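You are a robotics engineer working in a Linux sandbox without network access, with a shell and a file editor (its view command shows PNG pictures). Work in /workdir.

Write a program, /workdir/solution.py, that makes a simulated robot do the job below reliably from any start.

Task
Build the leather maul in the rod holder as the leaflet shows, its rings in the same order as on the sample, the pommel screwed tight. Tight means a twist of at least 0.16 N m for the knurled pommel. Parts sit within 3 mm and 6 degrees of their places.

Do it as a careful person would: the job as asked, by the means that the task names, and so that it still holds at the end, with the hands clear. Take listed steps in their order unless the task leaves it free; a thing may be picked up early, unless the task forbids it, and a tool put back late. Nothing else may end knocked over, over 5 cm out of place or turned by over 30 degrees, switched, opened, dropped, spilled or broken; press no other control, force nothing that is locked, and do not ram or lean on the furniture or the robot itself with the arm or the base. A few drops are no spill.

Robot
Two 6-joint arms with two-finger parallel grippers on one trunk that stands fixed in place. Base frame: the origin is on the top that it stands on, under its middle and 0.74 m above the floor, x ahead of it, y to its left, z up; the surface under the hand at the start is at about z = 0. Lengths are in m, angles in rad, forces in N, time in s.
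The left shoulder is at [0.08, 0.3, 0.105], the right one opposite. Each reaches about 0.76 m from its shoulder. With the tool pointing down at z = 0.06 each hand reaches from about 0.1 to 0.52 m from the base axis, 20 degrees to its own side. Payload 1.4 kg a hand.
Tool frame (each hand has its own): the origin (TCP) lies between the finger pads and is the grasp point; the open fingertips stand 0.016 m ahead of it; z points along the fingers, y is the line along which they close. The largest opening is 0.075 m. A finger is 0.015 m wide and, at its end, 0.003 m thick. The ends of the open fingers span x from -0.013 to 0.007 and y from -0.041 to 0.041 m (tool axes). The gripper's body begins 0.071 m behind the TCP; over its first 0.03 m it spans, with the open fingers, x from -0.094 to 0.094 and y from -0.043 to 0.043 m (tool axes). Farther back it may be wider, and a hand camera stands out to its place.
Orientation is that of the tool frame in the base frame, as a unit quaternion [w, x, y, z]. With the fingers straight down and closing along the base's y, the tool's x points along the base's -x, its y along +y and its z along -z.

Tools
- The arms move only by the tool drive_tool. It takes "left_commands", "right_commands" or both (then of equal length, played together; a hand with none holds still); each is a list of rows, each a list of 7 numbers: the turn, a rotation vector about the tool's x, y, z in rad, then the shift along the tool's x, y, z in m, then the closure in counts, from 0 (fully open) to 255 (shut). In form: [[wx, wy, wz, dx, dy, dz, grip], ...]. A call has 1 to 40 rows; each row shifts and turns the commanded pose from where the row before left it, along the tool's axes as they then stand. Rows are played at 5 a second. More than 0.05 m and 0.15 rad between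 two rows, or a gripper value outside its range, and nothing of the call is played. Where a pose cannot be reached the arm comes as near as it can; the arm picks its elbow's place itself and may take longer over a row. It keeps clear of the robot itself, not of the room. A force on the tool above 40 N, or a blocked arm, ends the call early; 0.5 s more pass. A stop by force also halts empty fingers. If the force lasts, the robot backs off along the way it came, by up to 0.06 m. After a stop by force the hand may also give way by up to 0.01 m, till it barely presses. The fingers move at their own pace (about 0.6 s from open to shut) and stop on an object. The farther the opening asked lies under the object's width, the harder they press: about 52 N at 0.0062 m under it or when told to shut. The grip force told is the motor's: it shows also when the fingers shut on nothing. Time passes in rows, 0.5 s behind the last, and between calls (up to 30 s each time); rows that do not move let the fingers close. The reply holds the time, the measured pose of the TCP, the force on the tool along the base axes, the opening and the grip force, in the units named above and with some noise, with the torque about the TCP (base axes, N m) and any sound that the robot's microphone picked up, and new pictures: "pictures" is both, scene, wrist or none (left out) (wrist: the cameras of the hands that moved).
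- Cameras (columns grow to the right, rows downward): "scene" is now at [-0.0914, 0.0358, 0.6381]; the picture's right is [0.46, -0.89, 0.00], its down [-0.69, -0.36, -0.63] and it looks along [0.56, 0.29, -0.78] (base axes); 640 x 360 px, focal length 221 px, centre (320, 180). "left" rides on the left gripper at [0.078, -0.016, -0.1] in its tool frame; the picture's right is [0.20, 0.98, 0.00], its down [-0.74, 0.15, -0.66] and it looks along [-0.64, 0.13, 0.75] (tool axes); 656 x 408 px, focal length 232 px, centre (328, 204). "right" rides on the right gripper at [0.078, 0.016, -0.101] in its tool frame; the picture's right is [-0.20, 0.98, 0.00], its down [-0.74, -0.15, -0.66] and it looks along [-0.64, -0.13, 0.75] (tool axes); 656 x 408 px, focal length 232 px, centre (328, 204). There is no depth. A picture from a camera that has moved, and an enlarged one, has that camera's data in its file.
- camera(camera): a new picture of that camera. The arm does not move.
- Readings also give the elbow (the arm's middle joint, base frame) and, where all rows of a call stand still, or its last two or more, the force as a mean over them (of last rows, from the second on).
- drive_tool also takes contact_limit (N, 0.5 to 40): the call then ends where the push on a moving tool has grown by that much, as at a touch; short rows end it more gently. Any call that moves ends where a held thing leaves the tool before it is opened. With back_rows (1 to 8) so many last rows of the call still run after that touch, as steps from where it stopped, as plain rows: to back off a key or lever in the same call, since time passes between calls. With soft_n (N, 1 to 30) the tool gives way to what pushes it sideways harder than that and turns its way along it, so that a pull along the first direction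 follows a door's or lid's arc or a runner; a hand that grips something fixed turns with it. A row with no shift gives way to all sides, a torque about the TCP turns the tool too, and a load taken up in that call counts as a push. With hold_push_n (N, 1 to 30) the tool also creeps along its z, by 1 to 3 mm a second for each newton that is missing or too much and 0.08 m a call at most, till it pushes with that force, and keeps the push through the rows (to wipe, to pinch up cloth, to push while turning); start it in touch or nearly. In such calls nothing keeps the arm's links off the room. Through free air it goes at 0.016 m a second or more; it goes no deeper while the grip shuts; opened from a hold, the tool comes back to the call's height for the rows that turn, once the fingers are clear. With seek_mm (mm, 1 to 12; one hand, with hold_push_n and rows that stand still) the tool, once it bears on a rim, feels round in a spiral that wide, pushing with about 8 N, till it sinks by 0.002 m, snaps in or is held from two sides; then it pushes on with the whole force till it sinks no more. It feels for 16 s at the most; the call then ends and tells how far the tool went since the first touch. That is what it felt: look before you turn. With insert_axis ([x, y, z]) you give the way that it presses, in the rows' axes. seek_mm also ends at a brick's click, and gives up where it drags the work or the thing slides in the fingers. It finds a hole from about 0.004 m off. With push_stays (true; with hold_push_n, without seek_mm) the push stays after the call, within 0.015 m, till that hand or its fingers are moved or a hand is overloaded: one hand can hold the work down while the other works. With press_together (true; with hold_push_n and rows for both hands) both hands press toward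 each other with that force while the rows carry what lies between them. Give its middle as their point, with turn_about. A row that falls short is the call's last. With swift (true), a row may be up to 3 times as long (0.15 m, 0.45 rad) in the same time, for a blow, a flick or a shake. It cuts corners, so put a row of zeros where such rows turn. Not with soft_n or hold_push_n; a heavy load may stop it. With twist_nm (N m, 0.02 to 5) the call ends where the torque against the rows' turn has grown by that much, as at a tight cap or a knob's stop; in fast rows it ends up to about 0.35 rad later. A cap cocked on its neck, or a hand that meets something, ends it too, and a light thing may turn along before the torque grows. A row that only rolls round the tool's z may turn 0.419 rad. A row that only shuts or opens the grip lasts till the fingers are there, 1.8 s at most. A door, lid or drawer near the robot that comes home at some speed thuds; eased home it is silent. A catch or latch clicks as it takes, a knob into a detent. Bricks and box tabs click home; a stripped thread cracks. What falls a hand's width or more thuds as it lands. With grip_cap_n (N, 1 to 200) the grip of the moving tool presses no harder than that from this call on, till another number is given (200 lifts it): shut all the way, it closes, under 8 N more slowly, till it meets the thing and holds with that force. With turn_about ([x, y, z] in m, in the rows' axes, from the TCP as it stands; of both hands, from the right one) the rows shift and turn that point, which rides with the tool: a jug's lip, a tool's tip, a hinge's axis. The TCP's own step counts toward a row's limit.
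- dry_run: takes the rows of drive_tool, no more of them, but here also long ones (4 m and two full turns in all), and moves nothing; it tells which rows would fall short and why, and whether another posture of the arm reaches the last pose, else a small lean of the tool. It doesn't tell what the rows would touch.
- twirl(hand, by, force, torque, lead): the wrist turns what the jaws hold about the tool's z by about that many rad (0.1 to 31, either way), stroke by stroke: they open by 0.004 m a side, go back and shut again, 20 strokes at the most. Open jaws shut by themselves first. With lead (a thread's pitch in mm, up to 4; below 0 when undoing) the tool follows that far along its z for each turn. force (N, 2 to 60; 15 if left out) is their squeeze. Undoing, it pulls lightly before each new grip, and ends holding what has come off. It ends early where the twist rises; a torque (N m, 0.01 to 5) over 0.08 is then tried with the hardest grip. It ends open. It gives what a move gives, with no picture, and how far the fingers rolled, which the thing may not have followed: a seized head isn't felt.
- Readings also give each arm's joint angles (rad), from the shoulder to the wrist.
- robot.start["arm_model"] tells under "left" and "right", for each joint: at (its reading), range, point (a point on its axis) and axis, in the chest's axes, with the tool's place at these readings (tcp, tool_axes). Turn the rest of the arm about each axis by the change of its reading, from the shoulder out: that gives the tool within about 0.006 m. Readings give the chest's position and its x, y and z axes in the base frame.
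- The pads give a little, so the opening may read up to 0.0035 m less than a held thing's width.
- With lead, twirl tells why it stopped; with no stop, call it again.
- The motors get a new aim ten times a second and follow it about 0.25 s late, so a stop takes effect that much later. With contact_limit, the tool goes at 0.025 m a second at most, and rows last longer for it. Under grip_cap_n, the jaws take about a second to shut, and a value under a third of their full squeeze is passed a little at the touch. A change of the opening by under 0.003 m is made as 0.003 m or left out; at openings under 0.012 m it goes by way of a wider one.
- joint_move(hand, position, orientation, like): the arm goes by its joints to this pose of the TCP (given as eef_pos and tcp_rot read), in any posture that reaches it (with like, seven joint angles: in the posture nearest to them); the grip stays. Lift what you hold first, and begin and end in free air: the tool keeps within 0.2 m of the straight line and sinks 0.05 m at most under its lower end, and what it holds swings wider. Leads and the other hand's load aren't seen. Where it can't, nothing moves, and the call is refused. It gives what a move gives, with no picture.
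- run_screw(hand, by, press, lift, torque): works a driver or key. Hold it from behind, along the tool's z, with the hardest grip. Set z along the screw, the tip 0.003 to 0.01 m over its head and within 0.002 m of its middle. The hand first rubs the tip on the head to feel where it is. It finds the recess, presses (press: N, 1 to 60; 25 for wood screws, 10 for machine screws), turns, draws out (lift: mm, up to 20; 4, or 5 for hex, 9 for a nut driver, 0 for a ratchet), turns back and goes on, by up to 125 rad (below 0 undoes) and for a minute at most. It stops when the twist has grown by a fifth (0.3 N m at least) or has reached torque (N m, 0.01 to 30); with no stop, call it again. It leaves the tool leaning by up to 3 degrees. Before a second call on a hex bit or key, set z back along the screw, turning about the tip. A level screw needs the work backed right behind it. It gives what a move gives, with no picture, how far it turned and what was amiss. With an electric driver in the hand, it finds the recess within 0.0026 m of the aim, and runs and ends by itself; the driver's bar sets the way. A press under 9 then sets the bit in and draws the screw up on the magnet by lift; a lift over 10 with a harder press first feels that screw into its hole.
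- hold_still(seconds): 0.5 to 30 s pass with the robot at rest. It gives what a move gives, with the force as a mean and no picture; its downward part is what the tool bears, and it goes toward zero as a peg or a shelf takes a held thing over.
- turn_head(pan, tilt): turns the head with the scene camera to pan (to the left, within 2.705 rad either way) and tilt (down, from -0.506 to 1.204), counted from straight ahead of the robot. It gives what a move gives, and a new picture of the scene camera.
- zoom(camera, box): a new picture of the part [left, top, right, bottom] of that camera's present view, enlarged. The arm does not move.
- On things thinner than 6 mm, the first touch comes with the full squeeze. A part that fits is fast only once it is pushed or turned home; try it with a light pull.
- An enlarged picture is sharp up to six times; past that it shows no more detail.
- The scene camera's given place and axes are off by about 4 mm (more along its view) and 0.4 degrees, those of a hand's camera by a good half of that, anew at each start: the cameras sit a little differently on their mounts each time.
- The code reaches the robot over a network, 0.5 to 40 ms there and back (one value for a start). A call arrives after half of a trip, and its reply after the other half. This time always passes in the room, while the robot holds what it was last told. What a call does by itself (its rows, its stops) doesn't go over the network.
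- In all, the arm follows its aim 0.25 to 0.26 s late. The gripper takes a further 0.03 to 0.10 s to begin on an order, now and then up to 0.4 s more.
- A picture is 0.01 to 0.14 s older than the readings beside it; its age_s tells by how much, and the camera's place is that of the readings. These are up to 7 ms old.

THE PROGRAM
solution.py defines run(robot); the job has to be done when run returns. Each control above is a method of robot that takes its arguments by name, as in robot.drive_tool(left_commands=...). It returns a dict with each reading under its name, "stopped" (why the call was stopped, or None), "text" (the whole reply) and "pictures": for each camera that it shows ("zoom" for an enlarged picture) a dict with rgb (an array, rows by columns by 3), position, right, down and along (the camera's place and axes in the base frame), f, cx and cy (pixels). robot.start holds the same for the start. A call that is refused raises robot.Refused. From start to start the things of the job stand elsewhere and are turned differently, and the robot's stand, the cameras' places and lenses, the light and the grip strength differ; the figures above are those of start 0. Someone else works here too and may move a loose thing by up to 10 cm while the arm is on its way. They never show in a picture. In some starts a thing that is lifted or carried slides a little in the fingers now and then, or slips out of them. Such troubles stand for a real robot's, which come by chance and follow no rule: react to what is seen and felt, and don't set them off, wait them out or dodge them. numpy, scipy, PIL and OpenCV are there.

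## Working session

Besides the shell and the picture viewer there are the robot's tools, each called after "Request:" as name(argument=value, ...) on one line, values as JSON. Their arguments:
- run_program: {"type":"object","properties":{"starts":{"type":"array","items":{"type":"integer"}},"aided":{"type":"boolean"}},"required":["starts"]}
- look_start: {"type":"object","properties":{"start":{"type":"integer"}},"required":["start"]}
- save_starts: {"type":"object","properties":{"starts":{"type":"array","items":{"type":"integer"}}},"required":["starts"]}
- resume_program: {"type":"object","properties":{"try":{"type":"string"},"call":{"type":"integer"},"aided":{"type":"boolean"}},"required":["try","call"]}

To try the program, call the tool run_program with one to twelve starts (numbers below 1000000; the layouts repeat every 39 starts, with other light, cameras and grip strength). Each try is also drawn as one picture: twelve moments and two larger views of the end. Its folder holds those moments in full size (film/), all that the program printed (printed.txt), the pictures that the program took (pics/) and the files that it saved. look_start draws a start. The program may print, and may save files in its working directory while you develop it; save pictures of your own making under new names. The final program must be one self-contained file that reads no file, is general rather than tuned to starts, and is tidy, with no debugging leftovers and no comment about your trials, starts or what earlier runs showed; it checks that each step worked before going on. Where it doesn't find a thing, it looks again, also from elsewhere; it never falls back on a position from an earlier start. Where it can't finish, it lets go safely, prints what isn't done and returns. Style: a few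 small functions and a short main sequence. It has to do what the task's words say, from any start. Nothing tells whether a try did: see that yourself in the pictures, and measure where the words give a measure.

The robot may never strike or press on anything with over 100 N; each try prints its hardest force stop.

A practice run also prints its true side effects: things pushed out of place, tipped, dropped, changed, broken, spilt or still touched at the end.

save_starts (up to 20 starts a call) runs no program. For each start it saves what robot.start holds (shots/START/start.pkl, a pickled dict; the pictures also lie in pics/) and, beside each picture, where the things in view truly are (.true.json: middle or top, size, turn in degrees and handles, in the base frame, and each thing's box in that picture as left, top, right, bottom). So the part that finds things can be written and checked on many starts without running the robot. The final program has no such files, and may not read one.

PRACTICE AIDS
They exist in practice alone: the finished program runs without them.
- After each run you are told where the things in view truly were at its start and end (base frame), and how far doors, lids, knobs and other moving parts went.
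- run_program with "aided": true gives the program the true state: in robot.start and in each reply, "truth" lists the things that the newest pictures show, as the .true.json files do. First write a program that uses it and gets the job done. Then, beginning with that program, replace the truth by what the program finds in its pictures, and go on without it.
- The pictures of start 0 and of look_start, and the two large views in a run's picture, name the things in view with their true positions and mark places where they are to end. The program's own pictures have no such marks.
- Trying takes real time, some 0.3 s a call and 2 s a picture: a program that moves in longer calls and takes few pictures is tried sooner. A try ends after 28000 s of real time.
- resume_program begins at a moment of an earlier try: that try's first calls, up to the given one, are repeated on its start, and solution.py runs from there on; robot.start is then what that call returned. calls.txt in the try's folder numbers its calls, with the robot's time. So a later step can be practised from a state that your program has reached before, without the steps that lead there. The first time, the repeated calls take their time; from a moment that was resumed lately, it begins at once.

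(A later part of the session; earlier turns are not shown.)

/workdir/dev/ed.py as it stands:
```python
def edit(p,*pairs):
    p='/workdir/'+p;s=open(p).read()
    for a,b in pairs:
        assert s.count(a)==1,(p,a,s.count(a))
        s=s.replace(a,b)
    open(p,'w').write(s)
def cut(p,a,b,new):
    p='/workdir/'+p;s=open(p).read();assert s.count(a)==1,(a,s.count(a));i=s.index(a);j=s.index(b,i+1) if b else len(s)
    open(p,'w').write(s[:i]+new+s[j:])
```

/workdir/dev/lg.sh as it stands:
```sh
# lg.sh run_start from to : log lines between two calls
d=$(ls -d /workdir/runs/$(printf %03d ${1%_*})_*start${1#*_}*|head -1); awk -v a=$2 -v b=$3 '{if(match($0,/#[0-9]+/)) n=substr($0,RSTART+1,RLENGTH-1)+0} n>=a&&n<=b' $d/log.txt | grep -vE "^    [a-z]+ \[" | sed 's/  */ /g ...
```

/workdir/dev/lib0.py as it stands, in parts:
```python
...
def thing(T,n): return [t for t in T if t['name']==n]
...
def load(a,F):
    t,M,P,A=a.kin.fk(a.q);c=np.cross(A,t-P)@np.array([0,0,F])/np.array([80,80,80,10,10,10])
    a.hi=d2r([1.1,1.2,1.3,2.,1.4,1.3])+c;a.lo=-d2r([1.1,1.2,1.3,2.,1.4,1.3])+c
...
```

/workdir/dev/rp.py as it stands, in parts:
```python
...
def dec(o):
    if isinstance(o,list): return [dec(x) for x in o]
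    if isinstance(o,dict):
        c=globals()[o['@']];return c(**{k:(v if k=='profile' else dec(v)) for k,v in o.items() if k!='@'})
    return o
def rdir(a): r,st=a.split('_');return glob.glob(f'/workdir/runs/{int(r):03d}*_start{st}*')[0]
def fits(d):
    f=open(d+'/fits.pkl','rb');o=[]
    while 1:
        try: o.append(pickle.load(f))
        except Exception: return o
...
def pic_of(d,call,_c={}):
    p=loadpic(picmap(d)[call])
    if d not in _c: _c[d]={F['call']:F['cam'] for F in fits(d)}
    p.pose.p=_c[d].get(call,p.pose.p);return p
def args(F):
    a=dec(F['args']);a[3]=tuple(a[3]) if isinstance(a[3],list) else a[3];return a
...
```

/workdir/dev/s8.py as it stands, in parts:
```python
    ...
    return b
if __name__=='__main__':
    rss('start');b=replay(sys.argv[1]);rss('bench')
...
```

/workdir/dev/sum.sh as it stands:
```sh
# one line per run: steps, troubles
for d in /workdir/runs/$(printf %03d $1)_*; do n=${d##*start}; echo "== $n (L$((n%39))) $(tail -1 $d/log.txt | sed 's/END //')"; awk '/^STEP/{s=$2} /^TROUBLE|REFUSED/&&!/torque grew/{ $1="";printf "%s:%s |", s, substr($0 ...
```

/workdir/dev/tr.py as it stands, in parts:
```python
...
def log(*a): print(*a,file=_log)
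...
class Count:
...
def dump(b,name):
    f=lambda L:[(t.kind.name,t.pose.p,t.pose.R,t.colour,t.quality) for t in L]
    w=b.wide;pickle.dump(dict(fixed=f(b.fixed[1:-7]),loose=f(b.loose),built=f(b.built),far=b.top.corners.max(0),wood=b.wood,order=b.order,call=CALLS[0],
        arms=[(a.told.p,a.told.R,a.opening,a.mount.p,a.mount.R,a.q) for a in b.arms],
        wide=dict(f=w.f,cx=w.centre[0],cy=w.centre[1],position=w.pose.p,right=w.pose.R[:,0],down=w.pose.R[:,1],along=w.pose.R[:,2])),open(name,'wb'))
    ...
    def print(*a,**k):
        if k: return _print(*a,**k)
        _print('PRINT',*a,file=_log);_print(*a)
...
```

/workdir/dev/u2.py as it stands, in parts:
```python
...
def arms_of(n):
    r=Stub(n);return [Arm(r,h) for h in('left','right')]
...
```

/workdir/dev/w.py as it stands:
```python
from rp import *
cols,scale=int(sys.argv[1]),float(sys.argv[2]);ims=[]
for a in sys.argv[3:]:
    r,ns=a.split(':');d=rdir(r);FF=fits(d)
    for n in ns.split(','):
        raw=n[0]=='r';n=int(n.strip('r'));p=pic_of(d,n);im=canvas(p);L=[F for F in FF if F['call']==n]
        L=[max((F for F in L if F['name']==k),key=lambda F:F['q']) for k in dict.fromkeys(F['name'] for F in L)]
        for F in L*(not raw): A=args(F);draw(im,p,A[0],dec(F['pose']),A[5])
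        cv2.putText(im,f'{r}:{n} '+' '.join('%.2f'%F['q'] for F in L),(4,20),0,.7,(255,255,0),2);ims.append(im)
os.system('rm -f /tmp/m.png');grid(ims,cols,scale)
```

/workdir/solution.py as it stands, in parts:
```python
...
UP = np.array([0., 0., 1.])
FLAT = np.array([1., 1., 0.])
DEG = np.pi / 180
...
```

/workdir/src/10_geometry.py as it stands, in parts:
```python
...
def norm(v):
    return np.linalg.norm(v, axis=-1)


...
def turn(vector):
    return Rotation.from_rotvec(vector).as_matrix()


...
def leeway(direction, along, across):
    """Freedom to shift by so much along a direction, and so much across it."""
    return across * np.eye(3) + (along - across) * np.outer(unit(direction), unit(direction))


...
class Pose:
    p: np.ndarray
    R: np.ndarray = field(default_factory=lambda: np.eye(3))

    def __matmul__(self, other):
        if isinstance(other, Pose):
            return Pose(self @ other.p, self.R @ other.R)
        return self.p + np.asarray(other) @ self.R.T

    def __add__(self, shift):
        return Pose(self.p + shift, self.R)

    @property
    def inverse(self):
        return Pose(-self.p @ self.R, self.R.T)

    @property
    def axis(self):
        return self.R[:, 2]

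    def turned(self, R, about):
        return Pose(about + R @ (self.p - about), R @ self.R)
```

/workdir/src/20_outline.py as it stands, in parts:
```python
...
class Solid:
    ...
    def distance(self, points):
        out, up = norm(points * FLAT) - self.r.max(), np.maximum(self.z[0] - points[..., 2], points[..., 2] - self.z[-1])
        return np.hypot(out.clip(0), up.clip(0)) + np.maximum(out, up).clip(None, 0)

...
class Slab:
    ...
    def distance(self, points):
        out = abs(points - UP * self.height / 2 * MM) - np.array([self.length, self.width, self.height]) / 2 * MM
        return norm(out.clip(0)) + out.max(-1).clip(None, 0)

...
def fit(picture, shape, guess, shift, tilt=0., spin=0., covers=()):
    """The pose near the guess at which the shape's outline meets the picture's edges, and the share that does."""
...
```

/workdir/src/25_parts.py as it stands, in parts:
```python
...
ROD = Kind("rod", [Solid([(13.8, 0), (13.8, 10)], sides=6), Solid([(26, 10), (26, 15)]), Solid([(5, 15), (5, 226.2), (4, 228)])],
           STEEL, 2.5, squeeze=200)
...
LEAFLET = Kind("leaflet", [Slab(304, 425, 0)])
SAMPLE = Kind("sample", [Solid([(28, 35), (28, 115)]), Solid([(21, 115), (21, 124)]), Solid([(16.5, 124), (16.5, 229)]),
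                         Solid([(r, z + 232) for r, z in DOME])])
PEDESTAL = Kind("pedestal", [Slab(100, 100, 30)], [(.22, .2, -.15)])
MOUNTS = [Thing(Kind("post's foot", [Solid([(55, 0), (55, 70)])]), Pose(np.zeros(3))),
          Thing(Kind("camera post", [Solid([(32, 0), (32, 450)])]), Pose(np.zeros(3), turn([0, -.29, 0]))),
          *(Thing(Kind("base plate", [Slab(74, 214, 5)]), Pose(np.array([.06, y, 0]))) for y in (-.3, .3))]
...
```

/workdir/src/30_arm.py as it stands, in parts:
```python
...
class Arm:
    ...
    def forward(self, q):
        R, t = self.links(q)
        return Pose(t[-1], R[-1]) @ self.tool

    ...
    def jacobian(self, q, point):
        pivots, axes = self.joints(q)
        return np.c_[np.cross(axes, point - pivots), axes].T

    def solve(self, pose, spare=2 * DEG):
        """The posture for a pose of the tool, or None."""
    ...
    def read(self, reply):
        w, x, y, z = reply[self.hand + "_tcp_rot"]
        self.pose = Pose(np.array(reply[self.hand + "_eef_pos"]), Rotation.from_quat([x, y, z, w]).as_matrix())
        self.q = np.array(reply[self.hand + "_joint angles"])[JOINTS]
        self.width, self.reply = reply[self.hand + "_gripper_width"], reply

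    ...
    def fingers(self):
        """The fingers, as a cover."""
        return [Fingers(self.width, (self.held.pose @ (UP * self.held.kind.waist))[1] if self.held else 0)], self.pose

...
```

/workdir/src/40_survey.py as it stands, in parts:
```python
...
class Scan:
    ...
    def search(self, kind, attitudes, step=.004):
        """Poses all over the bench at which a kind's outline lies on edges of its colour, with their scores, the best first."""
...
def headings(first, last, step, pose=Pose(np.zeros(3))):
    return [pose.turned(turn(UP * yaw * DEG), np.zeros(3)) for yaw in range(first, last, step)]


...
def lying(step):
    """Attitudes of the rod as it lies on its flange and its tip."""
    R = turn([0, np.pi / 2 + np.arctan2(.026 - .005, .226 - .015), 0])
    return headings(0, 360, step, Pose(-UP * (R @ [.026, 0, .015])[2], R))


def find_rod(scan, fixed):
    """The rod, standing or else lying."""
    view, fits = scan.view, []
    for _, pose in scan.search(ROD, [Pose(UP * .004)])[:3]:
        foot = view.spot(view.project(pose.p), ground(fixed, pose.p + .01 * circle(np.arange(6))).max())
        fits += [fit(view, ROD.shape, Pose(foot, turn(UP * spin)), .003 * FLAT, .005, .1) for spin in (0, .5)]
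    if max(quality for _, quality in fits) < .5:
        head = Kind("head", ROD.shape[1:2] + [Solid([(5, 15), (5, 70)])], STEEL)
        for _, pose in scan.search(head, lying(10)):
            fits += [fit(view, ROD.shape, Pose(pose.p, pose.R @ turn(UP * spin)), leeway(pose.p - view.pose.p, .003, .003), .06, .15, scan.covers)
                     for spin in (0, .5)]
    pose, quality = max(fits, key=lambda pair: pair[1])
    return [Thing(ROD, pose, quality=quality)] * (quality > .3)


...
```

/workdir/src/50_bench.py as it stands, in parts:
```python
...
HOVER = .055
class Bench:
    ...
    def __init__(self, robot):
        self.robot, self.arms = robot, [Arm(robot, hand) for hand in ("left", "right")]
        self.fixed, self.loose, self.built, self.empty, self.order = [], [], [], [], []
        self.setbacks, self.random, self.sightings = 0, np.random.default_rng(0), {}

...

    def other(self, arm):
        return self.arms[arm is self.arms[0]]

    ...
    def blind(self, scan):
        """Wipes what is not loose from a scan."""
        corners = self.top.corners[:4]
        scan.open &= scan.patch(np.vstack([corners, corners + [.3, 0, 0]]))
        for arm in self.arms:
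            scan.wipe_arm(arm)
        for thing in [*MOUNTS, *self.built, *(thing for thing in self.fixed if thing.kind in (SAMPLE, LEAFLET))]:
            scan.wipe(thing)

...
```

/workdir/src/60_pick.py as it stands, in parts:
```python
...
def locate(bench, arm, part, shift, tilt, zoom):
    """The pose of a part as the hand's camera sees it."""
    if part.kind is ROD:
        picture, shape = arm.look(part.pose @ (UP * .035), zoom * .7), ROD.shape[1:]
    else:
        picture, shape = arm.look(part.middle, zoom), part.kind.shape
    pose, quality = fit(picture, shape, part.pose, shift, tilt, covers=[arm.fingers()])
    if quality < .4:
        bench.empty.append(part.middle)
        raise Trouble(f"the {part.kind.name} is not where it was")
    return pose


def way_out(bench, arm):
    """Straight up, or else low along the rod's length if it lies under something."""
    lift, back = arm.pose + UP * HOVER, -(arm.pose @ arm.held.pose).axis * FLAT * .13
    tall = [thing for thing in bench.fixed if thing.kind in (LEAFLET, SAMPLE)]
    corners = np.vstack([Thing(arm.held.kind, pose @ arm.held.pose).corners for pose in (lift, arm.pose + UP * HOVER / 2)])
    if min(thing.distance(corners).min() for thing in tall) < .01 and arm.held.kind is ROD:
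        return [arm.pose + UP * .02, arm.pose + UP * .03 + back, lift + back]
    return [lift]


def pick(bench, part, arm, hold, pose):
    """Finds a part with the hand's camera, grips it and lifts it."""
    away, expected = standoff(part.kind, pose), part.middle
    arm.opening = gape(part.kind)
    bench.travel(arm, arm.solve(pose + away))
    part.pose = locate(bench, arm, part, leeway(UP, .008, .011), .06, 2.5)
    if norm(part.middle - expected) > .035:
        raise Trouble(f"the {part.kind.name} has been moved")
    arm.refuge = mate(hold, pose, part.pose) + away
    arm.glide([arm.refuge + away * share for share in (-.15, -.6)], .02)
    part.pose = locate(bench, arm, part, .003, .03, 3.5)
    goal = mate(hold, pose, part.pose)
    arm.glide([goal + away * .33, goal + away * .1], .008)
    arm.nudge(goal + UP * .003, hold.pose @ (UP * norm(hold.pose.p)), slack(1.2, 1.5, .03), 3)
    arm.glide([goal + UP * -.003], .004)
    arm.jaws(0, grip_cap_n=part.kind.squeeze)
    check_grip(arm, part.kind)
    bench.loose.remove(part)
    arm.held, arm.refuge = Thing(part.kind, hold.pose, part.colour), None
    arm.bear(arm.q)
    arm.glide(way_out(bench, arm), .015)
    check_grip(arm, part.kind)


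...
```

```bash
cd /workdir/dev && python - <<'E'
from ed import *
edit('src/40_survey.py',
('''        for _, pose in scan.search(head, lying(10)):
            fits += [fit(view, ROD.shape, Pose(pose.p, pose.R @ turn(UP * spin)), leeway(pose.p - view.pose.p, .003, .003), .06, .15, scan.covers)
                     for spin in (0, .5)]
''','''        on_pedestal = headings(0, 360, 10, Pose(UP * (PEDESTAL.height + ROD.waist), turn([0, np.pi / 2, 0])))
        for _, pose in scan.search(head, lying(10)) + scan.search(head, on_pedestal):
            fits += [fit(view, ROD.shape, pose @ spin, .003, .06, .15, scan.covers) for spin in headings(0, 60, 30)]
'''))
edit('src/60_pick.py',
('''    pose, quality = fit(picture, shape, part.pose, shift, tilt, covers=[arm.fingers()])
''','''    covers = [arm.fingers(), *((thing.kind.shape, thing.pose) for thing in bench.tall)]
    pose, quality = fit(picture, shape, part.pose, shift, tilt, covers=covers)
'''))
cut('src/60_pick.py','def way_out','def pick','''def way_out(bench, arm):
    """Straight up, or else first low along the rod's length and away from what it lies under or beside."""
    lift, rod = arm.pose + UP * HOVER, arm.pose @ arm.held.pose
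    line = rod @ np.linspace(UP * 0, UP * ROD.height, 20)

    def room(start, shift):
        points = line + np.linspace(start, start + shift, 5)[1:, None]
        return np.min([thing.distance(points) for thing in bench.tall], (0, 2))

    if arm.held.kind is not ROD or rod.axis[2] > .7 or room(UP * 0, UP * HOVER).min() > .02:
        return [lift]
    backs = [np.cross(UP, rod.axis) * side - rod.axis * FLAT * .13 for side in (-.03, 0, .03)]
    back = max(backs, key=lambda back: room(UP * .02, back).sum())
    return [arm.pose + UP * .02, arm.pose + UP * .03 + back, lift + back]


''')
edit('src/50_bench.py',
('''        self.fixed, self.loose, self.built, self.empty, self.order = [], [], [], [], []
''','''        self.fixed, self.loose, self.built, self.empty, self.order = [], [], [], [], []
'''),
('''    def other(self, arm):''','''    @property
    def tall(self):
        return [thing for thing in self.fixed if thing.kind in (SAMPLE, LEAFLET)]

    def other(self, arm):'''),
('''[*MOUNTS, *self.built, *(thing for thing in self.fixed if thing.kind in (SAMPLE, LEAFLET))]''','''MOUNTS + self.built + self.tall'''))
E
sh lg.sh 39_170 14 70 200 2>/dev/null || (cd ..; sh dev/lg.sh 39_170 14 70 200); cd /workdir; sh dev/lg.sh 39_192 14 45 200
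```

```text
 fit #14 s ring_order sample q0.59 d [-0.07 -0.22 0.] tilt 0.0
 survey #14 ['black' 'red' 'black' 'brown' 'tan' 'tan' 'brown' 'black' 'red' 'black'] 
STEP 0 rod None #14 sim 14 real 214
 PICK left [463.57 343.11 0.] lean 62 heading -15 [61.81 0. 36.86]
 travel #15 left [399.5 361.8 105.9] [1.39 -2.17 -0.81]
 fit #16 l locate rod q0.71 d [12.12 4.08 27.76] tilt 7.7
 glide #17 [2.37 3.34 5.09] [-0.1 -1.1 -1.1] [0.0 0.03 -0.02]
 fit #18 l locate rod q0.67 d [-1.72 -1.18 1.5] tilt 0.6
 glide #19 [2.22 0.91 0.33] [-2.0 -0.3 0.3] [-0.01 0.0 -0.04]
 nudge #21 [-0.02 -0.17 0.39]
 glide #22 [0.58 0.63 0.31] [-0.8 -0.9 1.2] [0.03 0.01 0.03]
 jaws #23 0.0092
 glide #24 [-0.5 -0.3 3.4] [-0.5 -1.8 -4.7] [0.01 -0.11 -0.04]
 fit #25 l see_held rod q0.60 d [-1.21 0.18 0.62] tilt 0.1
 fit #25 l see_held rod q0.60 d [-1.22 0.19 0.62] tilt 0.1
 fit #25 l see_held rod q0.55 d [-0.93 0.16 0.62] tilt 0.1
 fit #25 l see_held rod q0.60 d [-1.22 0.17 0.6] tilt 0.1
 travel #26 left [298.8 -35.8 143.2] [5.78 2.49 3.93]
 fit #27 l see_held rod q0.65 d [-0.38 0.04 0.2] tilt 0.2
 fit #27 l see_held rod q0.74 d [-0.07 -0.17 0.12] tilt 0.1
 fit #27 l see_held rod q0.74 d [-0.1 -0.15 0.14] tilt 0.1
 fit #27 l see_held rod q0.73 d [-0.13 -0.12 0.15] tilt 0.1
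 glide #28 [0.8 0.75 1.91] [0.2 -1.8 -3.0] [0.04 0.02 -0.06]
 fit #29 l see_held rod q0.79 d [-0.62 0.5 -0.1] tilt 0.2
 fit #29 l look holder q0.22 d [3.53 10.54 16.03] tilt 4.4
TROUBLE #29 the rod holder cannot be made out
 glide #30 [-0.11 -1.63 2.61] [-1.4 2.3 -3.6] [-0.04 -0.01 0.04]
 fit #31 l see_held rod q0.68 d [1.33 -0.73 0.15] tilt 0.2
 fit #31 l see_held rod q0.74 d [1.04 -0.68 0.21] tilt 0.1
 fit #31 l see_held rod q0.74 d [1.12 -0.7 0.19] tilt 0.1
 fit #31 l see_held rod q0.74 d [1.16 -0.7 0.18] tilt 0.1
 travel #32 left [309.9 -29.2 145.5] [-2.81 -2.7 1.44]
 fit #33 l see_held rod q0.56 d [-0.2 0.13 0.15] tilt 0.1
 fit #33 l see_held rod q0.61 d [-0.19 -0.63 -0.21] tilt 0.6
 fit #33 l see_held rod q0.61 d [-0.36 0.61 0.23] tilt 0.2
 fit #33 l see_held rod q0.61 d [-0.17 -0.81 -0.26] tilt 0.6
 glide #34 [-5.58 -1.03 2.59] [0.1 -1.4 -2.6] [0.01 -0.04 0.14]
 fit #35 l see_held rod q0.69 d [0.4 -0.98 -0.68] tilt 0.8
 fit #35 l look holder q0.49 d [12.6 -15.09 23.99] tilt 4.0
 look #35 miss [-5.93 38.37 1.52] held [61.5 -0.16 36.37]
 glide #36 [-3.51 -1.62 0.35] [-2.2 0.0 -3.8] [0.01 -0.08 0.11]
 fit #37 l see_held rod q0.62 d [-0.17 0.17 0.25] tilt 0.4
 fit #37 l look holder q0.40 d [-1.11 -2.14 -1.12] tilt 1.9
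TROUBLE #37 the rod holder cannot be made out
PRINT Setback: the rod holder cannot be made out.
 glide #38 [2.58 -0.61 4.69] [-1.5 0.6 -5.1] [-0.04 -0.08 -0.01]
 fit #39 l see_held rod q0.57 d [0.25 -0.23 -0.34] tilt 0.2
 fit #39 l see_held rod q0.65 d [0.13 0.97 -0.01] tilt 0.5
 fit #39 l see_held rod q0.63 d [0.21 0.49 -0.17] tilt 0.2
 fit #39 l see_held rod q0.64 d [0.25 0.01 -0.34] tilt 0.2
 travel #40 left [148.3 -29.1 126.9] [2.57 1.24 -0.76]
 fit #41 l see_held rod q0.64 d [-0.61 -1.76 -0.43] tilt 0.4
 fit #41 l see_held rod q0.72 d [-0.6 -1.33 -0.34] tilt 0.2
 fit #41 l see_held rod q0.72 d [-0.59 -1.28 -0.33] tilt 0.2
 fit #41 l see_held rod q0.72 d [-0.59 -1.32 -0.34] tilt 0.2
 glide #42 [-1.25 3.63 -7.43] [-0.1 0.6 0.0] [0.08 0.06 -0.01]
 nudge #44 [-0.87 5.51 -8.84]
 press #46 [152. -30.4 93.6]
 jaws #47 0.0361
 glide #48 [-0.54 0.31 0.7] [-0.8 -1.0 -0.5] [0.04 -0.01 0.04]
 travel #49 left [317.3 258.1 585.4] [0.51 -1.45 0.02]
 fit #50 s landed rod q0.29 d [0.56 6.37 -9.73] tilt 0.0
 landed #50 False
 survey #59 ['black' 'red' 'black' 'brown' 'tan' 'tan' 'brown' 'black' 'red' 'black'] 
STEP 0 rod None #59 sim 93 real 319
 PICK right [156.31 0.99 0.] lean 62 heading 45 [47.68 0. 29.35]
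TROUBLE #59 the right arm has no free way
PRINT Setback: the right arm has no free way.
 fit #60 s landed rod q0.29 d [0.55 6.33 -9.66] tilt 0.0
 landed #60 False
 survey #69 ['black' 'red' 'black' 'brown' 'tan' 'tan' 'brown' 'black' 'red' 'black'] 
STEP 0 rod None #69 sim 114 real 359
 PICK right [156.29 0.98 0.] lean 62 heading 59 [54.74 0. 33.11]
 travel #70 right [120.3 -53.9 94.1] [1.97 -1.17 2.51]
 fit #14 s ring_order sample q0.67 d [0.15 0.23 0.] tilt 0.0
 survey #14 ['black' 'red' 'black' 'brown' 'tan' 'tan' 'brown' 'black' 'red' 'black'] 
STEP 0 rod None #14 sim 14 real 220
 PICK left [300.38 572.39 23.79] lean 18 heading 5 [53.18 0. -5.38]
 travel #15 left [275.8 623. 85.5] [3.26 0.69 0.89]
 fit #16 l locate rod q0.46 d [-8.9 -8.84 3.25] tilt 3.0
 glide #17 [-0.75 0.74 -0.02] [-0.1 -0.3 0.8] [0.01 0.03 0.03]
 fit #18 l locate rod q0.44 d [0.15 2.05 -0.57] tilt 2.9
 glide #19 [-0.82 1.23 2.39] [-1.8 -3.3 -1.4] [0.01 -0.09 0.03]
 nudge #21 [0.66 -0.61 -0.55]
 glide #22 [0.23 -0.67 -0.56] [-0.6 -1.4 0.0] [0.03 0.04 0.01]
 jaws #23 0.0096
 glide #24 [0.4 2.3 6.9] [2.5 3.7 -2.1] [-0.08 0.05 0.02]
 fit #25 l see_held rod q0.58 d [0.07 -1.29 2.48] tilt 0.3
 fit #25 l see_held rod q0.43 d [0.1 -1.32 2.08] tilt 0.2
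 fit #25 l see_held rod q0.58 d [0.08 -1.29 2.48] tilt 0.3
 fit #25 l see_held rod q0.58 d [0.07 -1.29 2.48] tilt 0.3
 travel #26 left [313.7 257.2 588.2] [3.81 -0.5 -2.99]
 travel #27 left [476.5 -83.7 79.7] [2.76 -0.99 -0.69]
 fit #28 l see_held rod q0.40 d [0.84 1.01 0.15] tilt 0.6
 fit #28 l see_held rod q0.51 d [0.68 1.17 0.36] tilt 1.7
 fit #28 l see_held rod q0.50 d [0.56 0.89 0.39] tilt 0.1
 fit #28 l see_held rod q0.50 d [0.55 0.91 0.41] tilt 0.1
 glide #29 [1.25 -0.05 -4.47] [-1.9 2.4 -2.2] [0.0 -0.06 0.02]
 nudge #31 [-1.49 -0.37 -5.43]
 press #33 [481.2 -88.3 33.3]
 jaws #34 0.0354
 glide #35 [-0.08 0.74 6.14] [2.1 -4.4 -0.6] [-0.02 0.04 -0.06]
 PICK right [480. -30. 27.36] lean 34 heading 90 [54.74 0. 33.11]
 travel #36 left [315.5 256.7 586.9] [2.01 0. -1.69]
TROUBLE #36 the right arm has no free way
PRINT Setback: the right arm has no free way.
 fit #37 s landed rod q0.26 d [-1.9 3.15 -16.18] tilt 0.0
 landed #37 False
```

```bash
cd /workdir/dev && python w.py 2 1 39_170:16,29,35,37
```

```text
(no output)
```

View /tmp/m.png

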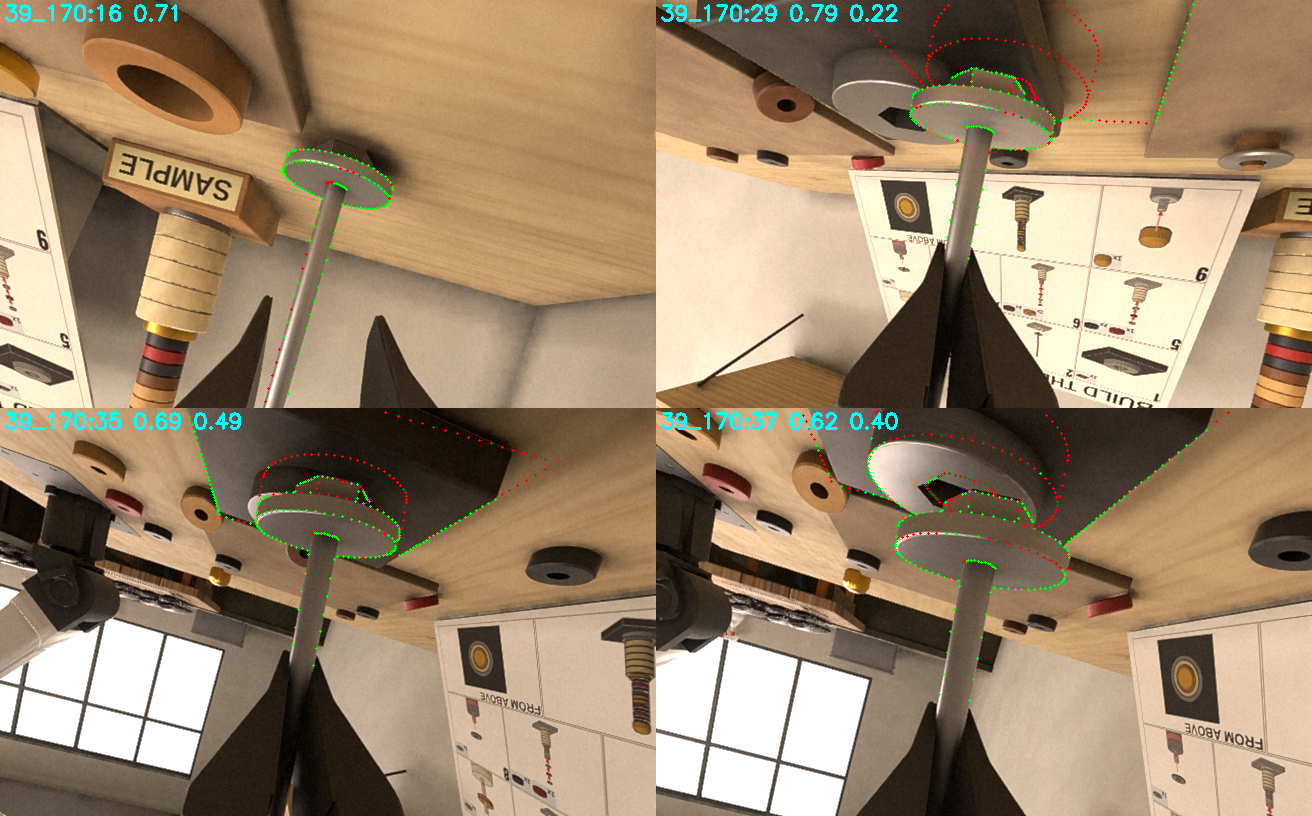

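```bash
cd /workdir/dev && cat > k1.py <<'E'
# kinematic error statistics from first looks
from rp import *
from scipy.optimize import least_squares
def observations(d):
    st=int(d.split('start')[1][:3]);A=arms_of(st%39);o={'left':[],'right':[]}
    lines=open(d+'/log.txt').read().split('\n');cam={int(l.split()[1][1:]):l.split()[2] for l in lines if l.startswith('   fit')}
    S=pickle.load(open(d+'/state00.pkl','rb'));holder=Pose(*S['fixed'][0][1:3])
    for F in fits(d):
        a=args(F);h=cam[F['call']]
        if h=='s' or F['q']<.5: continue
        first=F['who']=='locate' and np.ndim(a[2])==2
        if first: true=a[1]
        elif F['who']=='look' and F['name']=='holder' and a[2]<.002: true=holder
        elif F['who']=='look' and F['name']=='tip' and a[2]>.01: true=Pose(holder.p+UP*.249)
        else: continue
        arm=A[h=='r'];p=pic_of(d,F['call']);m=S['arms'][h=='r'];tool=p.pose@Pose(m[3],m[4]).inverse;q=arm.solve(tool,-.2)
        if q is None: continue
        o[arm.hand].append((F['name'],F['call'],q,true,dec(F['pose'])))
    return A,o
if __name__=='__main__':
  for d in sorted(glob.glob('/workdir/runs/03[6-9]_start*')):
    try: A,o=observations(d)
    except Exception as e: print(d[-12:],repr(e));continue
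    for arm in A:
        O=o[arm.hand]
        if not O: continue
        def res(x):
            r=[]
            for n,c,q,true,seen in O:
                t=arm.forward(q+x)@arm.forward(q).inverse@seen
                r.append(np.r_[(t.p-true.p)/.004,np.cross(t.axis,true.axis)/(1.5*DEG)])
            return np.array(r)
        r0=res(np.zeros(6));x=least_squares(lambda x:np.r_[res(x).ravel(),x/(3*DEG)],np.zeros(6),loss='soft_l1').x;r=res(x)
        f=lambda r:'%4.1f/%4.1f mm %.1f/%.1f deg'%(np.median(norm(r[:,:3]))*4,norm(r[:,:3]).max()*4,np.median(norm(r[:,3:]))*1.5,norm(r[:,3:]).max()*1.5)
        print(d[-12:],arm.hand[0],'%2d'%len(O),f(r0),'->',f(r),(x/DEG).round(1))
E
python k1.py
```

```text
036_start165 FileNotFoundError(2, 'No such file or directory')
037_start156 l 31  9.7/22.0 mm 2.5/4.6 deg ->  5.7/23.6 mm 1.1/2.8 deg [-0.2 -2.   0.7 -0.2  1.4  2.6]
037_start156 r  4 16.2/20.8 mm 5.9/6.2 deg ->  3.0/ 5.4 mm 1.0/1.4 deg [-1.3  1.7 -0.5  1.4 -3.1  2.5]
037_start157 l  5 10.5/19.2 mm 4.2/4.7 deg ->  4.5/ 8.3 mm 1.2/3.5 deg [ 0.9 -1.1  0.5 -1.4  1.4  3.5]
037_start157 r 26 12.9/13.8 mm 3.5/5.7 deg ->  3.4/12.7 mm 1.2/4.7 deg [ 0.3 -2.   1.1 -2.1 -1.8 -0.7]
037_start163 l 28 16.3/29.1 mm 4.1/6.4 deg ->  8.7/26.8 mm 0.8/3.6 deg [-1.2  1.7 -0.3  1.7 -0.4 -4. ]
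037_start163 r  3  5.5/ 5.6 mm 2.8/2.9 deg ->  0.7/ 1.1 mm 0.4/1.0 deg [-2.4 -0.1 -0.3 -0.  -2.5  0.5]
037_start164 l  5 12.6/12.8 mm 3.4/3.4 deg ->  1.1/ 2.2 mm 0.5/1.3 deg [-0.5  1.9 -1.2  2.7 -0.2 -1.2]
038_start157 l  3 10.7/18.7 mm 4.5/5.1 deg ->  3.7/ 5.8 mm 1.3/2.7 deg [ 1.1 -0.5  0.  -0.8  1.6  5.9]
038_start157 r 52 12.5/25.6 mm 3.9/8.3 deg ->  4.5/17.7 mm 1.0/11.7 deg [ 0.3 -2.5  1.6 -2.5 -1.6 -0.3]
038_start163 l 49 16.0/33.0 mm 4.1/16.4 deg ->  2.8/26.1 mm 1.2/15.5 deg [-1.   1.4 -0.1  1.7 -0.3 -4.1]
038_start163 r  2  5.5/ 5.7 mm 2.7/2.8 deg ->  1.1/ 1.2 mm 0.5/0.6 deg [-2.  -0.2 -0.1 -0.3 -1.6  1.5]
038_start168 l 40  8.8/10.7 mm 2.6/3.5 deg ->  4.2/10.3 mm 1.1/3.1 deg [-0.5 -0.3  0.2  0.2 -1.6  1.6]
038_start169 l 48  5.3/ 7.5 mm 1.5/3.9 deg ->  2.5/ 8.7 mm 1.0/2.7 deg [ 0.2 -0.6  0.3 -0.9 -0.4 -0.7]
038_start169 r  1  6.5/ 6.5 mm 3.4/3.4 deg ->  0.5/ 0.5 mm 0.9/0.9 deg [-1.7  0.5  0.   0.5 -2.1  0.6]
039_start159 FileNotFoundError(2, 'No such file or directory')
039_start160 l  3 11.0/20.3 mm 2.2/2.2 deg ->  1.9/ 9.3 mm 1.1/1.1 deg [-0.8  1.1 -1.1  0.  -0.  -2.2]
039_start161 l  1  6.7/ 6.7 mm 1.1/1.1 deg ->  1.5/ 1.5 mm 0.2/0.2 deg [ 0.   1.3  0.4 -1.  -0.   0.5]
039_start161 r  5 13.7/14.1 mm 2.8/3.1 deg ->  1.0/ 2.4 mm 0.5/0.8 deg [-0.   1.2 -0.5  1.4  1.3  0.1]
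039_start162 l  4 13.4/19.9 mm 3.4/3.6 deg ->  3.0/10.2 mm 0.8/1.0 deg [-0.5  0.9  0.1  1.7 -0.7  0.1]
039_start166 l  3 13.3/13.4 mm 3.1/4.0 deg ->  1.2/ 3.2 mm 0.8/1.4 deg [-0.2  0.9  0.4  1.2  1.   3.2]
039_start170 l  1 30.6/30.6 mm 7.7/7.7 deg ->  0.9/ 0.9 mm 1.2/1.2 deg [-0.5  3.2  0.1  1.7  0.1  2.6]
039_start170 r  3 21.2/23.3 mm 2.1/2.9 deg ->  1.2/ 2.4 mm 0.1/0.7 deg [ 2.6 -0.8  0.2 -2.2 -0.3 -1.3]
039_start172 l  1 26.7/26.7 mm 4.3/4.3 deg ->  2.0/ 2.0 mm 0.7/0.7 deg [ 2.6  4.1 -1.3 -0.6 -0.9  1.6]
039_start172 r  1 17.4/17.4 mm 2.5/2.5 deg ->  3.9/ 3.9 mm 0.9/0.9 deg [-0.1 -3.1  1.5  2.8  1.1 -2.2]
039_start174 FileNotFoundError(2, 'No such file or directory')
039_start182 FileNotFoundError(2, 'No such file or directory')
039_start192 r 13 13.7/14.2 mm 4.2/4.2 deg ->  0.8/ 6.0 mm 0.3/1.7 deg [-1.6  1.4 -1.7  2.7 -4.3  2. ]
```

```bash
cd /workdir/dev && cat > k2.py <<'E'
from k1 import *
for a,h in(('38_163','left'),('38_157','right'),('37_156','left')):
    A,o=observations(rdir(a));arm=A[h=='right'];O=o[h]
    def res(x):
        r=[]
        for n,c,q,true,seen in O:
            t=arm.forward(q+x)@arm.forward(q).inverse@seen
            r.append(np.r_[(t.p-true.p)/.004,np.cross(t.axis,true.axis)/(1.5*DEG)])
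        return np.array(r)
    x=least_squares(lambda x:np.r_[res(x).ravel(),x/(3*DEG)],np.zeros(6),loss='cauchy').x;r=res(x);r0=res(x*0)
    print(a,x/DEG)
    for (n,c,q,true,seen),e,e0 in list(zip(O,r,r0))[:26]:
        if n!='tip' or c<200: print(n[:4],c,(q/DEG).round().astype(int),(true.p*1e3).round().astype(int),(e0[:3]*4).round().astype(int),(e[:3]*4).round().astype(int),(e[3:5]*1.5).round(1))
E
python k2.py
```

```text
38_163 [-1.02  1.25  0.11  1.56 -0.05 -3.98]
rod 41 [ 76  18 109  83 110  -6] [180 240  27] [ -6  -4 -14] [-2  7 -7] [ 0.5 -0.2]
hold 63 [ 52 -30 152  -3 119  20] [315 104   0] [ -8 -16  16] [-8  4  4] [0.6 1.6]
disc 72 [-10  -3 124  20  84  -7] [433 349   9] [-2  2 11] [-13  11  -1] [-0.5  0.7]
tip 82 [35 -5 73 73 83 -8] [315 104 249] [ -3 -10  10] [ 0  0 -1] [-0.3 -0.7]
disc 101 [  1 -28 142  26  91   1] [335 295   9] [-1 -1 11] [-11   8   1] [-0.4  0.6]
tip 109 [35 -9 75 71 81 -6] [315 104 249] [ -4 -11  11] [-1  0  0] [-0.1 -0.4]
disc 142 [-34  13 110  18  88  -2] [437 545   0] [-5 11 12] [-19  16  -1] [-1.3  0.4]
tip 154 [ 30  -6  71  76  69 -22] [315 104 249] [-4 -9 10] [0 0 0] [0.1 0. ]
tip 162 [ 40 -12  77  71  95   8] [315 104 249] [ -3 -11  13] [-1  0  1] [-0.1 -1.1]
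disc 192 [ -8 -30 140  53  54 -62] [259 250   9] [-4  2  6] [-9  6  1] [-0.   0.8]
disc 231 [-49   2 119  30  62 -41] [347 532   0] [-8 13 10] [-19  15   0] [-1.5  0.4]
disc 261 [-15 -46 149  50 124  72] [222 417   9] [ 1  9 10] [-16  10   2] [-0.7  0.2]
coll 290 [-62 -25 143  22  89  -1] [198 552   0] [-9 19 14] [-21  15   5] [-1.8 -0.3]
coll 314 [-57 -21 140  23 102  15] [201 557   0] [-8 19 14] [-22  15   4] [-1.7 -0.4]
ring 341 [63 41 67 33 92  3] [ 327 -209    9] [ -9 -14  16] [-1  2 -1] [1.6 0.2]
ring 376 [ 75 -15 137  19  90   0] [140 -12   0] [-15 -19  15] [-9 -7  3] [ 1.5 -0.2]
ring 406 [ 45  41  67  34  80 -11] [ 449 -120    9] [ -8 -11  13] [-4  5 -3] [1.3 0.6]
ring 441 [ 75   9 114  18  99  11] [ 191 -107    0] [-12 -18  16] [-5 -3  1] [ 1.5 -0.2]
38_157 [ 0.33 -2.56  1.62 -2.51 -1.61 -0.26]
rod 16 [ 95  27  92  22 143  45] [184 224   0] [13 -9  3] [ 4  1 16] [-1.3 -1.4]
hold 38 [ 55 -10 134  30 148  56] [ 314 -142    0] [  3 -13  -2] [ 2 -2  1] [0.3 0.1]
hold 44 [ 56  -9 134  31 150  58] [ 314 -142    0] [  3 -12  -1] [ 1 -2  1] [0.5 0.3]
hold 50 [ 56 -10 134  31 150  58] [ 314 -142    0] [  3 -12  -2] [ 2 -1  1] [0.4 0.3]
disc 59 [ 53  12 108  21  96   7] [332  47   9] [ 1 -9 -5] [-1  2  8] [-1.  -0.1]
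tip 69 [ 32 -10  76  74  91   2] [ 314 -142  249] [  3  -8 -10] [ 1  0 -1] [-0.1 -1. ]
disc 96 [61 28 85 28 99 12] [332 137   9] [  5 -10  -3] [ 2  1 13] [-1.2 -0.2]
tip 108 [31 -8 75 75 91  0] [ 314 -142  249] [ 1 -8 -9] [0 0 0] [ 1.2 -3.4]
disc 127 [ 56  -5 126  20  87  -3] [258   2   9] [  3 -10  -6] [0 0 4] [-1.1 -0.2]
tip 136 [31 -8 74 76 91  1] [ 314 -142  249] [  2  -8 -10] [ 1  0 -1] [ 0.8 -2.6]
disc 158 [ 75   4 118  22  71 -24] [125  87   0] [ 7 -9 -3] [ 0 -1  9] [-1.5 -0.7]
tip 169 [31 -7 75 76 91  0] [ 314 -142  249] [ 1 -8 -8] [-1 -1  0] [ 1.3 -3.8]
disc 207 [ 57   1 120  20  88  -3] [270  30   9] [  3 -24  -5] [  0 -14   6] [-1.1 -0.1]
coll 263 [ 54  -4 126  20  86  -5] [270   0   9] [  1 -24  -6] [ -1 -14   4] [-1.1 -0.1]
ring 294 [ -3  -1 123  19  89  -2] [ 436 -311    9] [-5 -1 -9] [2 7 2] [0.3 0.5]
ring 329 [-17  -8 129  20  90  -2] [ 396 -400    9] [-6  1 -9] [3 7 1] [0.6 0.2]
ring 365 [-30  -8 129  19  91   0] [ 359 -472    9] [-6  3 -8] [4 6 1] [0.9 0.2]
ring 408 [-41 -30 143  27  93   3] [ 251 -474    9] [-6  4 -7] [ 4  5 -2] [ 0.9 -0.1]
ring 437 [-56 -13 136  18  93   4] [ 238 -565    0] [-4  7 -6] [7 6 3] [ 1.4 -0.4]
37_156 [ 0.02 -2.52  1.   -0.19  1.56  2.86]
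rod 21 [-53  -8 136  -3  58 -20] [411 569   0] [  0 -18  -5] [ -2 -17   5] [-0.1 -0. ]
disc 88 [-64  22  96  28  69 -27] [310 707   0] [  0 -22   0] [ -2 -23  13] [-1.  -0.7]
tip 100 [ 27 -25  84  81  97   9] [262 217 249] [ 5 -6 -6] [ 1 -1 -2] [-0.2 -0.1]
disc 133 [-19  -9 128  24 107  21] [371 443   9] [ -5 -12  -4] [ -5 -10   5] [-1.2  0.2]
tip 142 [ 31 -22  83  82 101  11] [262 217 249] [ 1 -6 -3] [-3 -1  1] [-0.3 -2.5]
disc 169 [-38 -31 142  36  67 -30] [282 409   9] [ -1 -15  -4] [ -3 -14  -1] [-0.6 -0.6]
tip 178 [ 31 -22  83  81 100  11] [262 217 249] [ 5 -6 -5] [ 1  0 -1] [-0.3 -1.7]
disc 202 [-77 -25 137  47  56 -55] [181 502   9] [  3 -19  -1] [ -1 -21   0] [-0.4 -1.3]
disc 241 [  7 -36 141  69 129  79] [206 364   9] [-7 -8 -2] [-2 -3  1] [-1.6  0.6]
coll 280 [-54  33  79  35  67 -31] [410 686   0] [  0 -22  -1] [ -2 -21  14] [-1.  -0.5]
ring 345 [ 50  54  44  52  55 -45] [ 372 -195    0] [ 2 -9  1] [ 4 -5 18] [0.3 0.1]
ring 395 [ 52  10 109  35 120  44] [352  29   9] [ 3 -1 -3] [ 7  1 10] [0.4 1.3]
ring 435 [ 48 -28 141  35  65 -34] [184  80   9] [ 1 -7 -3] [ 2 -3  0] [0. 0.]
ring 470 [ 49 -16 135  22  83  -8] [258  49   9] [ 2 -5 -4] [ 3 -3  3] [0.5 0.2]
ring 500 [ 59 -10 127  49 127  68] [262 117   9] [ 1  0 -2] [7 0 6] [0.3 1.4]
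ring 541 [ 67  -3 123  54  51 -80] [88 21  0] [ 1 -6  1] [4 1 5] [-0.3  0.1]
ring 585 [  6  -2 125  25  67 -31] [404 211   0] [ -1 -11  -4] [-2 -8  3] [-0.4  0.1]
```

```bash
cd /workdir/dev && cat > k3.py <<'E'
from k1 import *
if not os.path.exists('/tmp/obs.pkl'):
    D={}
    for d in sorted(glob.glob('/workdir/runs/03[7-9]_start*')):
        try: A,o=observations(d)
        except Exception as e: continue
        for arm in A:
            O=[];last=None
            for n,c,q,true,seen in o[arm.hand]:
                if n in('tip','holder') and any(x[0]==n for x in O): continue
                O.append((n,c,q,arm.jacobian(q,seen.p),np.r_[true.p-seen.p,np.cross(seen.axis,true.axis)],true.axis,norm(true.p*FLAT)))
            D[d[-12:],arm.hand]=O
    pickle.dump(D,open('/tmp/obs.pkl','wb'))
D=pickle.load(open('/tmp/obs.pkl','rb'))
mid=np.array([0,0,110,35,90,0])*DEG
def ev(s0,s1,lat,base=0,show=False):
    E=[]
    for k,O in D.items():
        P=np.diag(np.r_[np.full(6,s0*DEG),np.full(6,s1*DEG),base,base]**2);x=np.zeros(14)
        for i,(n,c,q,J,m,ax,r) in enumerate(O):
            H=np.c_[J,J*(q-mid),np.eye(6)[:,:2]];e=m-H@x;e[3:]-=ax*(ax@e[3:])
            R=block_diag(np.diag([lat,lat,.003])**2,leeway(ax,1.,1.*DEG)@leeway(ax,1.,1.*DEG));S=H@P@H.T+R
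            if i and n!='rod' and abs(ax[2])>.99: E.append((norm(e[:2])*1e3,abs(e[2])*1e3,norm(e[3:])/DEG))
            if show: print(k,n[:4],c,(m[:3]*1e3).round(),(e[:3]*1e3).round(),round(norm(m[3:])/DEG,1),round(norm(e[3:])/DEG,1))
            if e@np.linalg.solve(S,e)>30: continue
            K=P@H.T@np.linalg.inv(S);x=x+K@e;P=P-K@H@P
    E=np.array(E);print(s0,s1,lat,base,len(E),'median',np.median(E,0),'p90',np.percentile(E,90,axis=0),'max',E.max(0))
ev(0,0,.008);ev(2,0,.008);ev(2,0,.004);ev(2,0,.006,.006);ev(2,1.5,.006);ev(2,1.5,.004,.005)
E
python k3.py
```

```text
0 0 0.008 0 145 median [7.82 5.57 2.66] p90 [19.9  13.27  4.98] max [29.28 20.35  6.67]
2 0 0.008 0 145 median [6.36 1.67 0.93] p90 [17.08  4.62  1.96] max [24.01 16.54  3.52]
2 0 0.004 0 145 median [5.49 2.03 0.93] p90 [17.42  5.7   2.09] max [22.56 16.53  3.98]
2 0 0.006 0.006 145 median [3.89 1.34 0.88] p90 [8.32 4.33 1.93] max [20.   16.54  3.49]
2 1.5 0.006 0 145 median [4.22 1.42 0.9 ] p90 [11.95  4.05  2.14] max [23.29 17.62  5.05]
2 1.5 0.004 0.005 145 median [2.88 1.41 0.86] p90 [8.   4.08 2.01] max [17.82 17.62  4.99]
```

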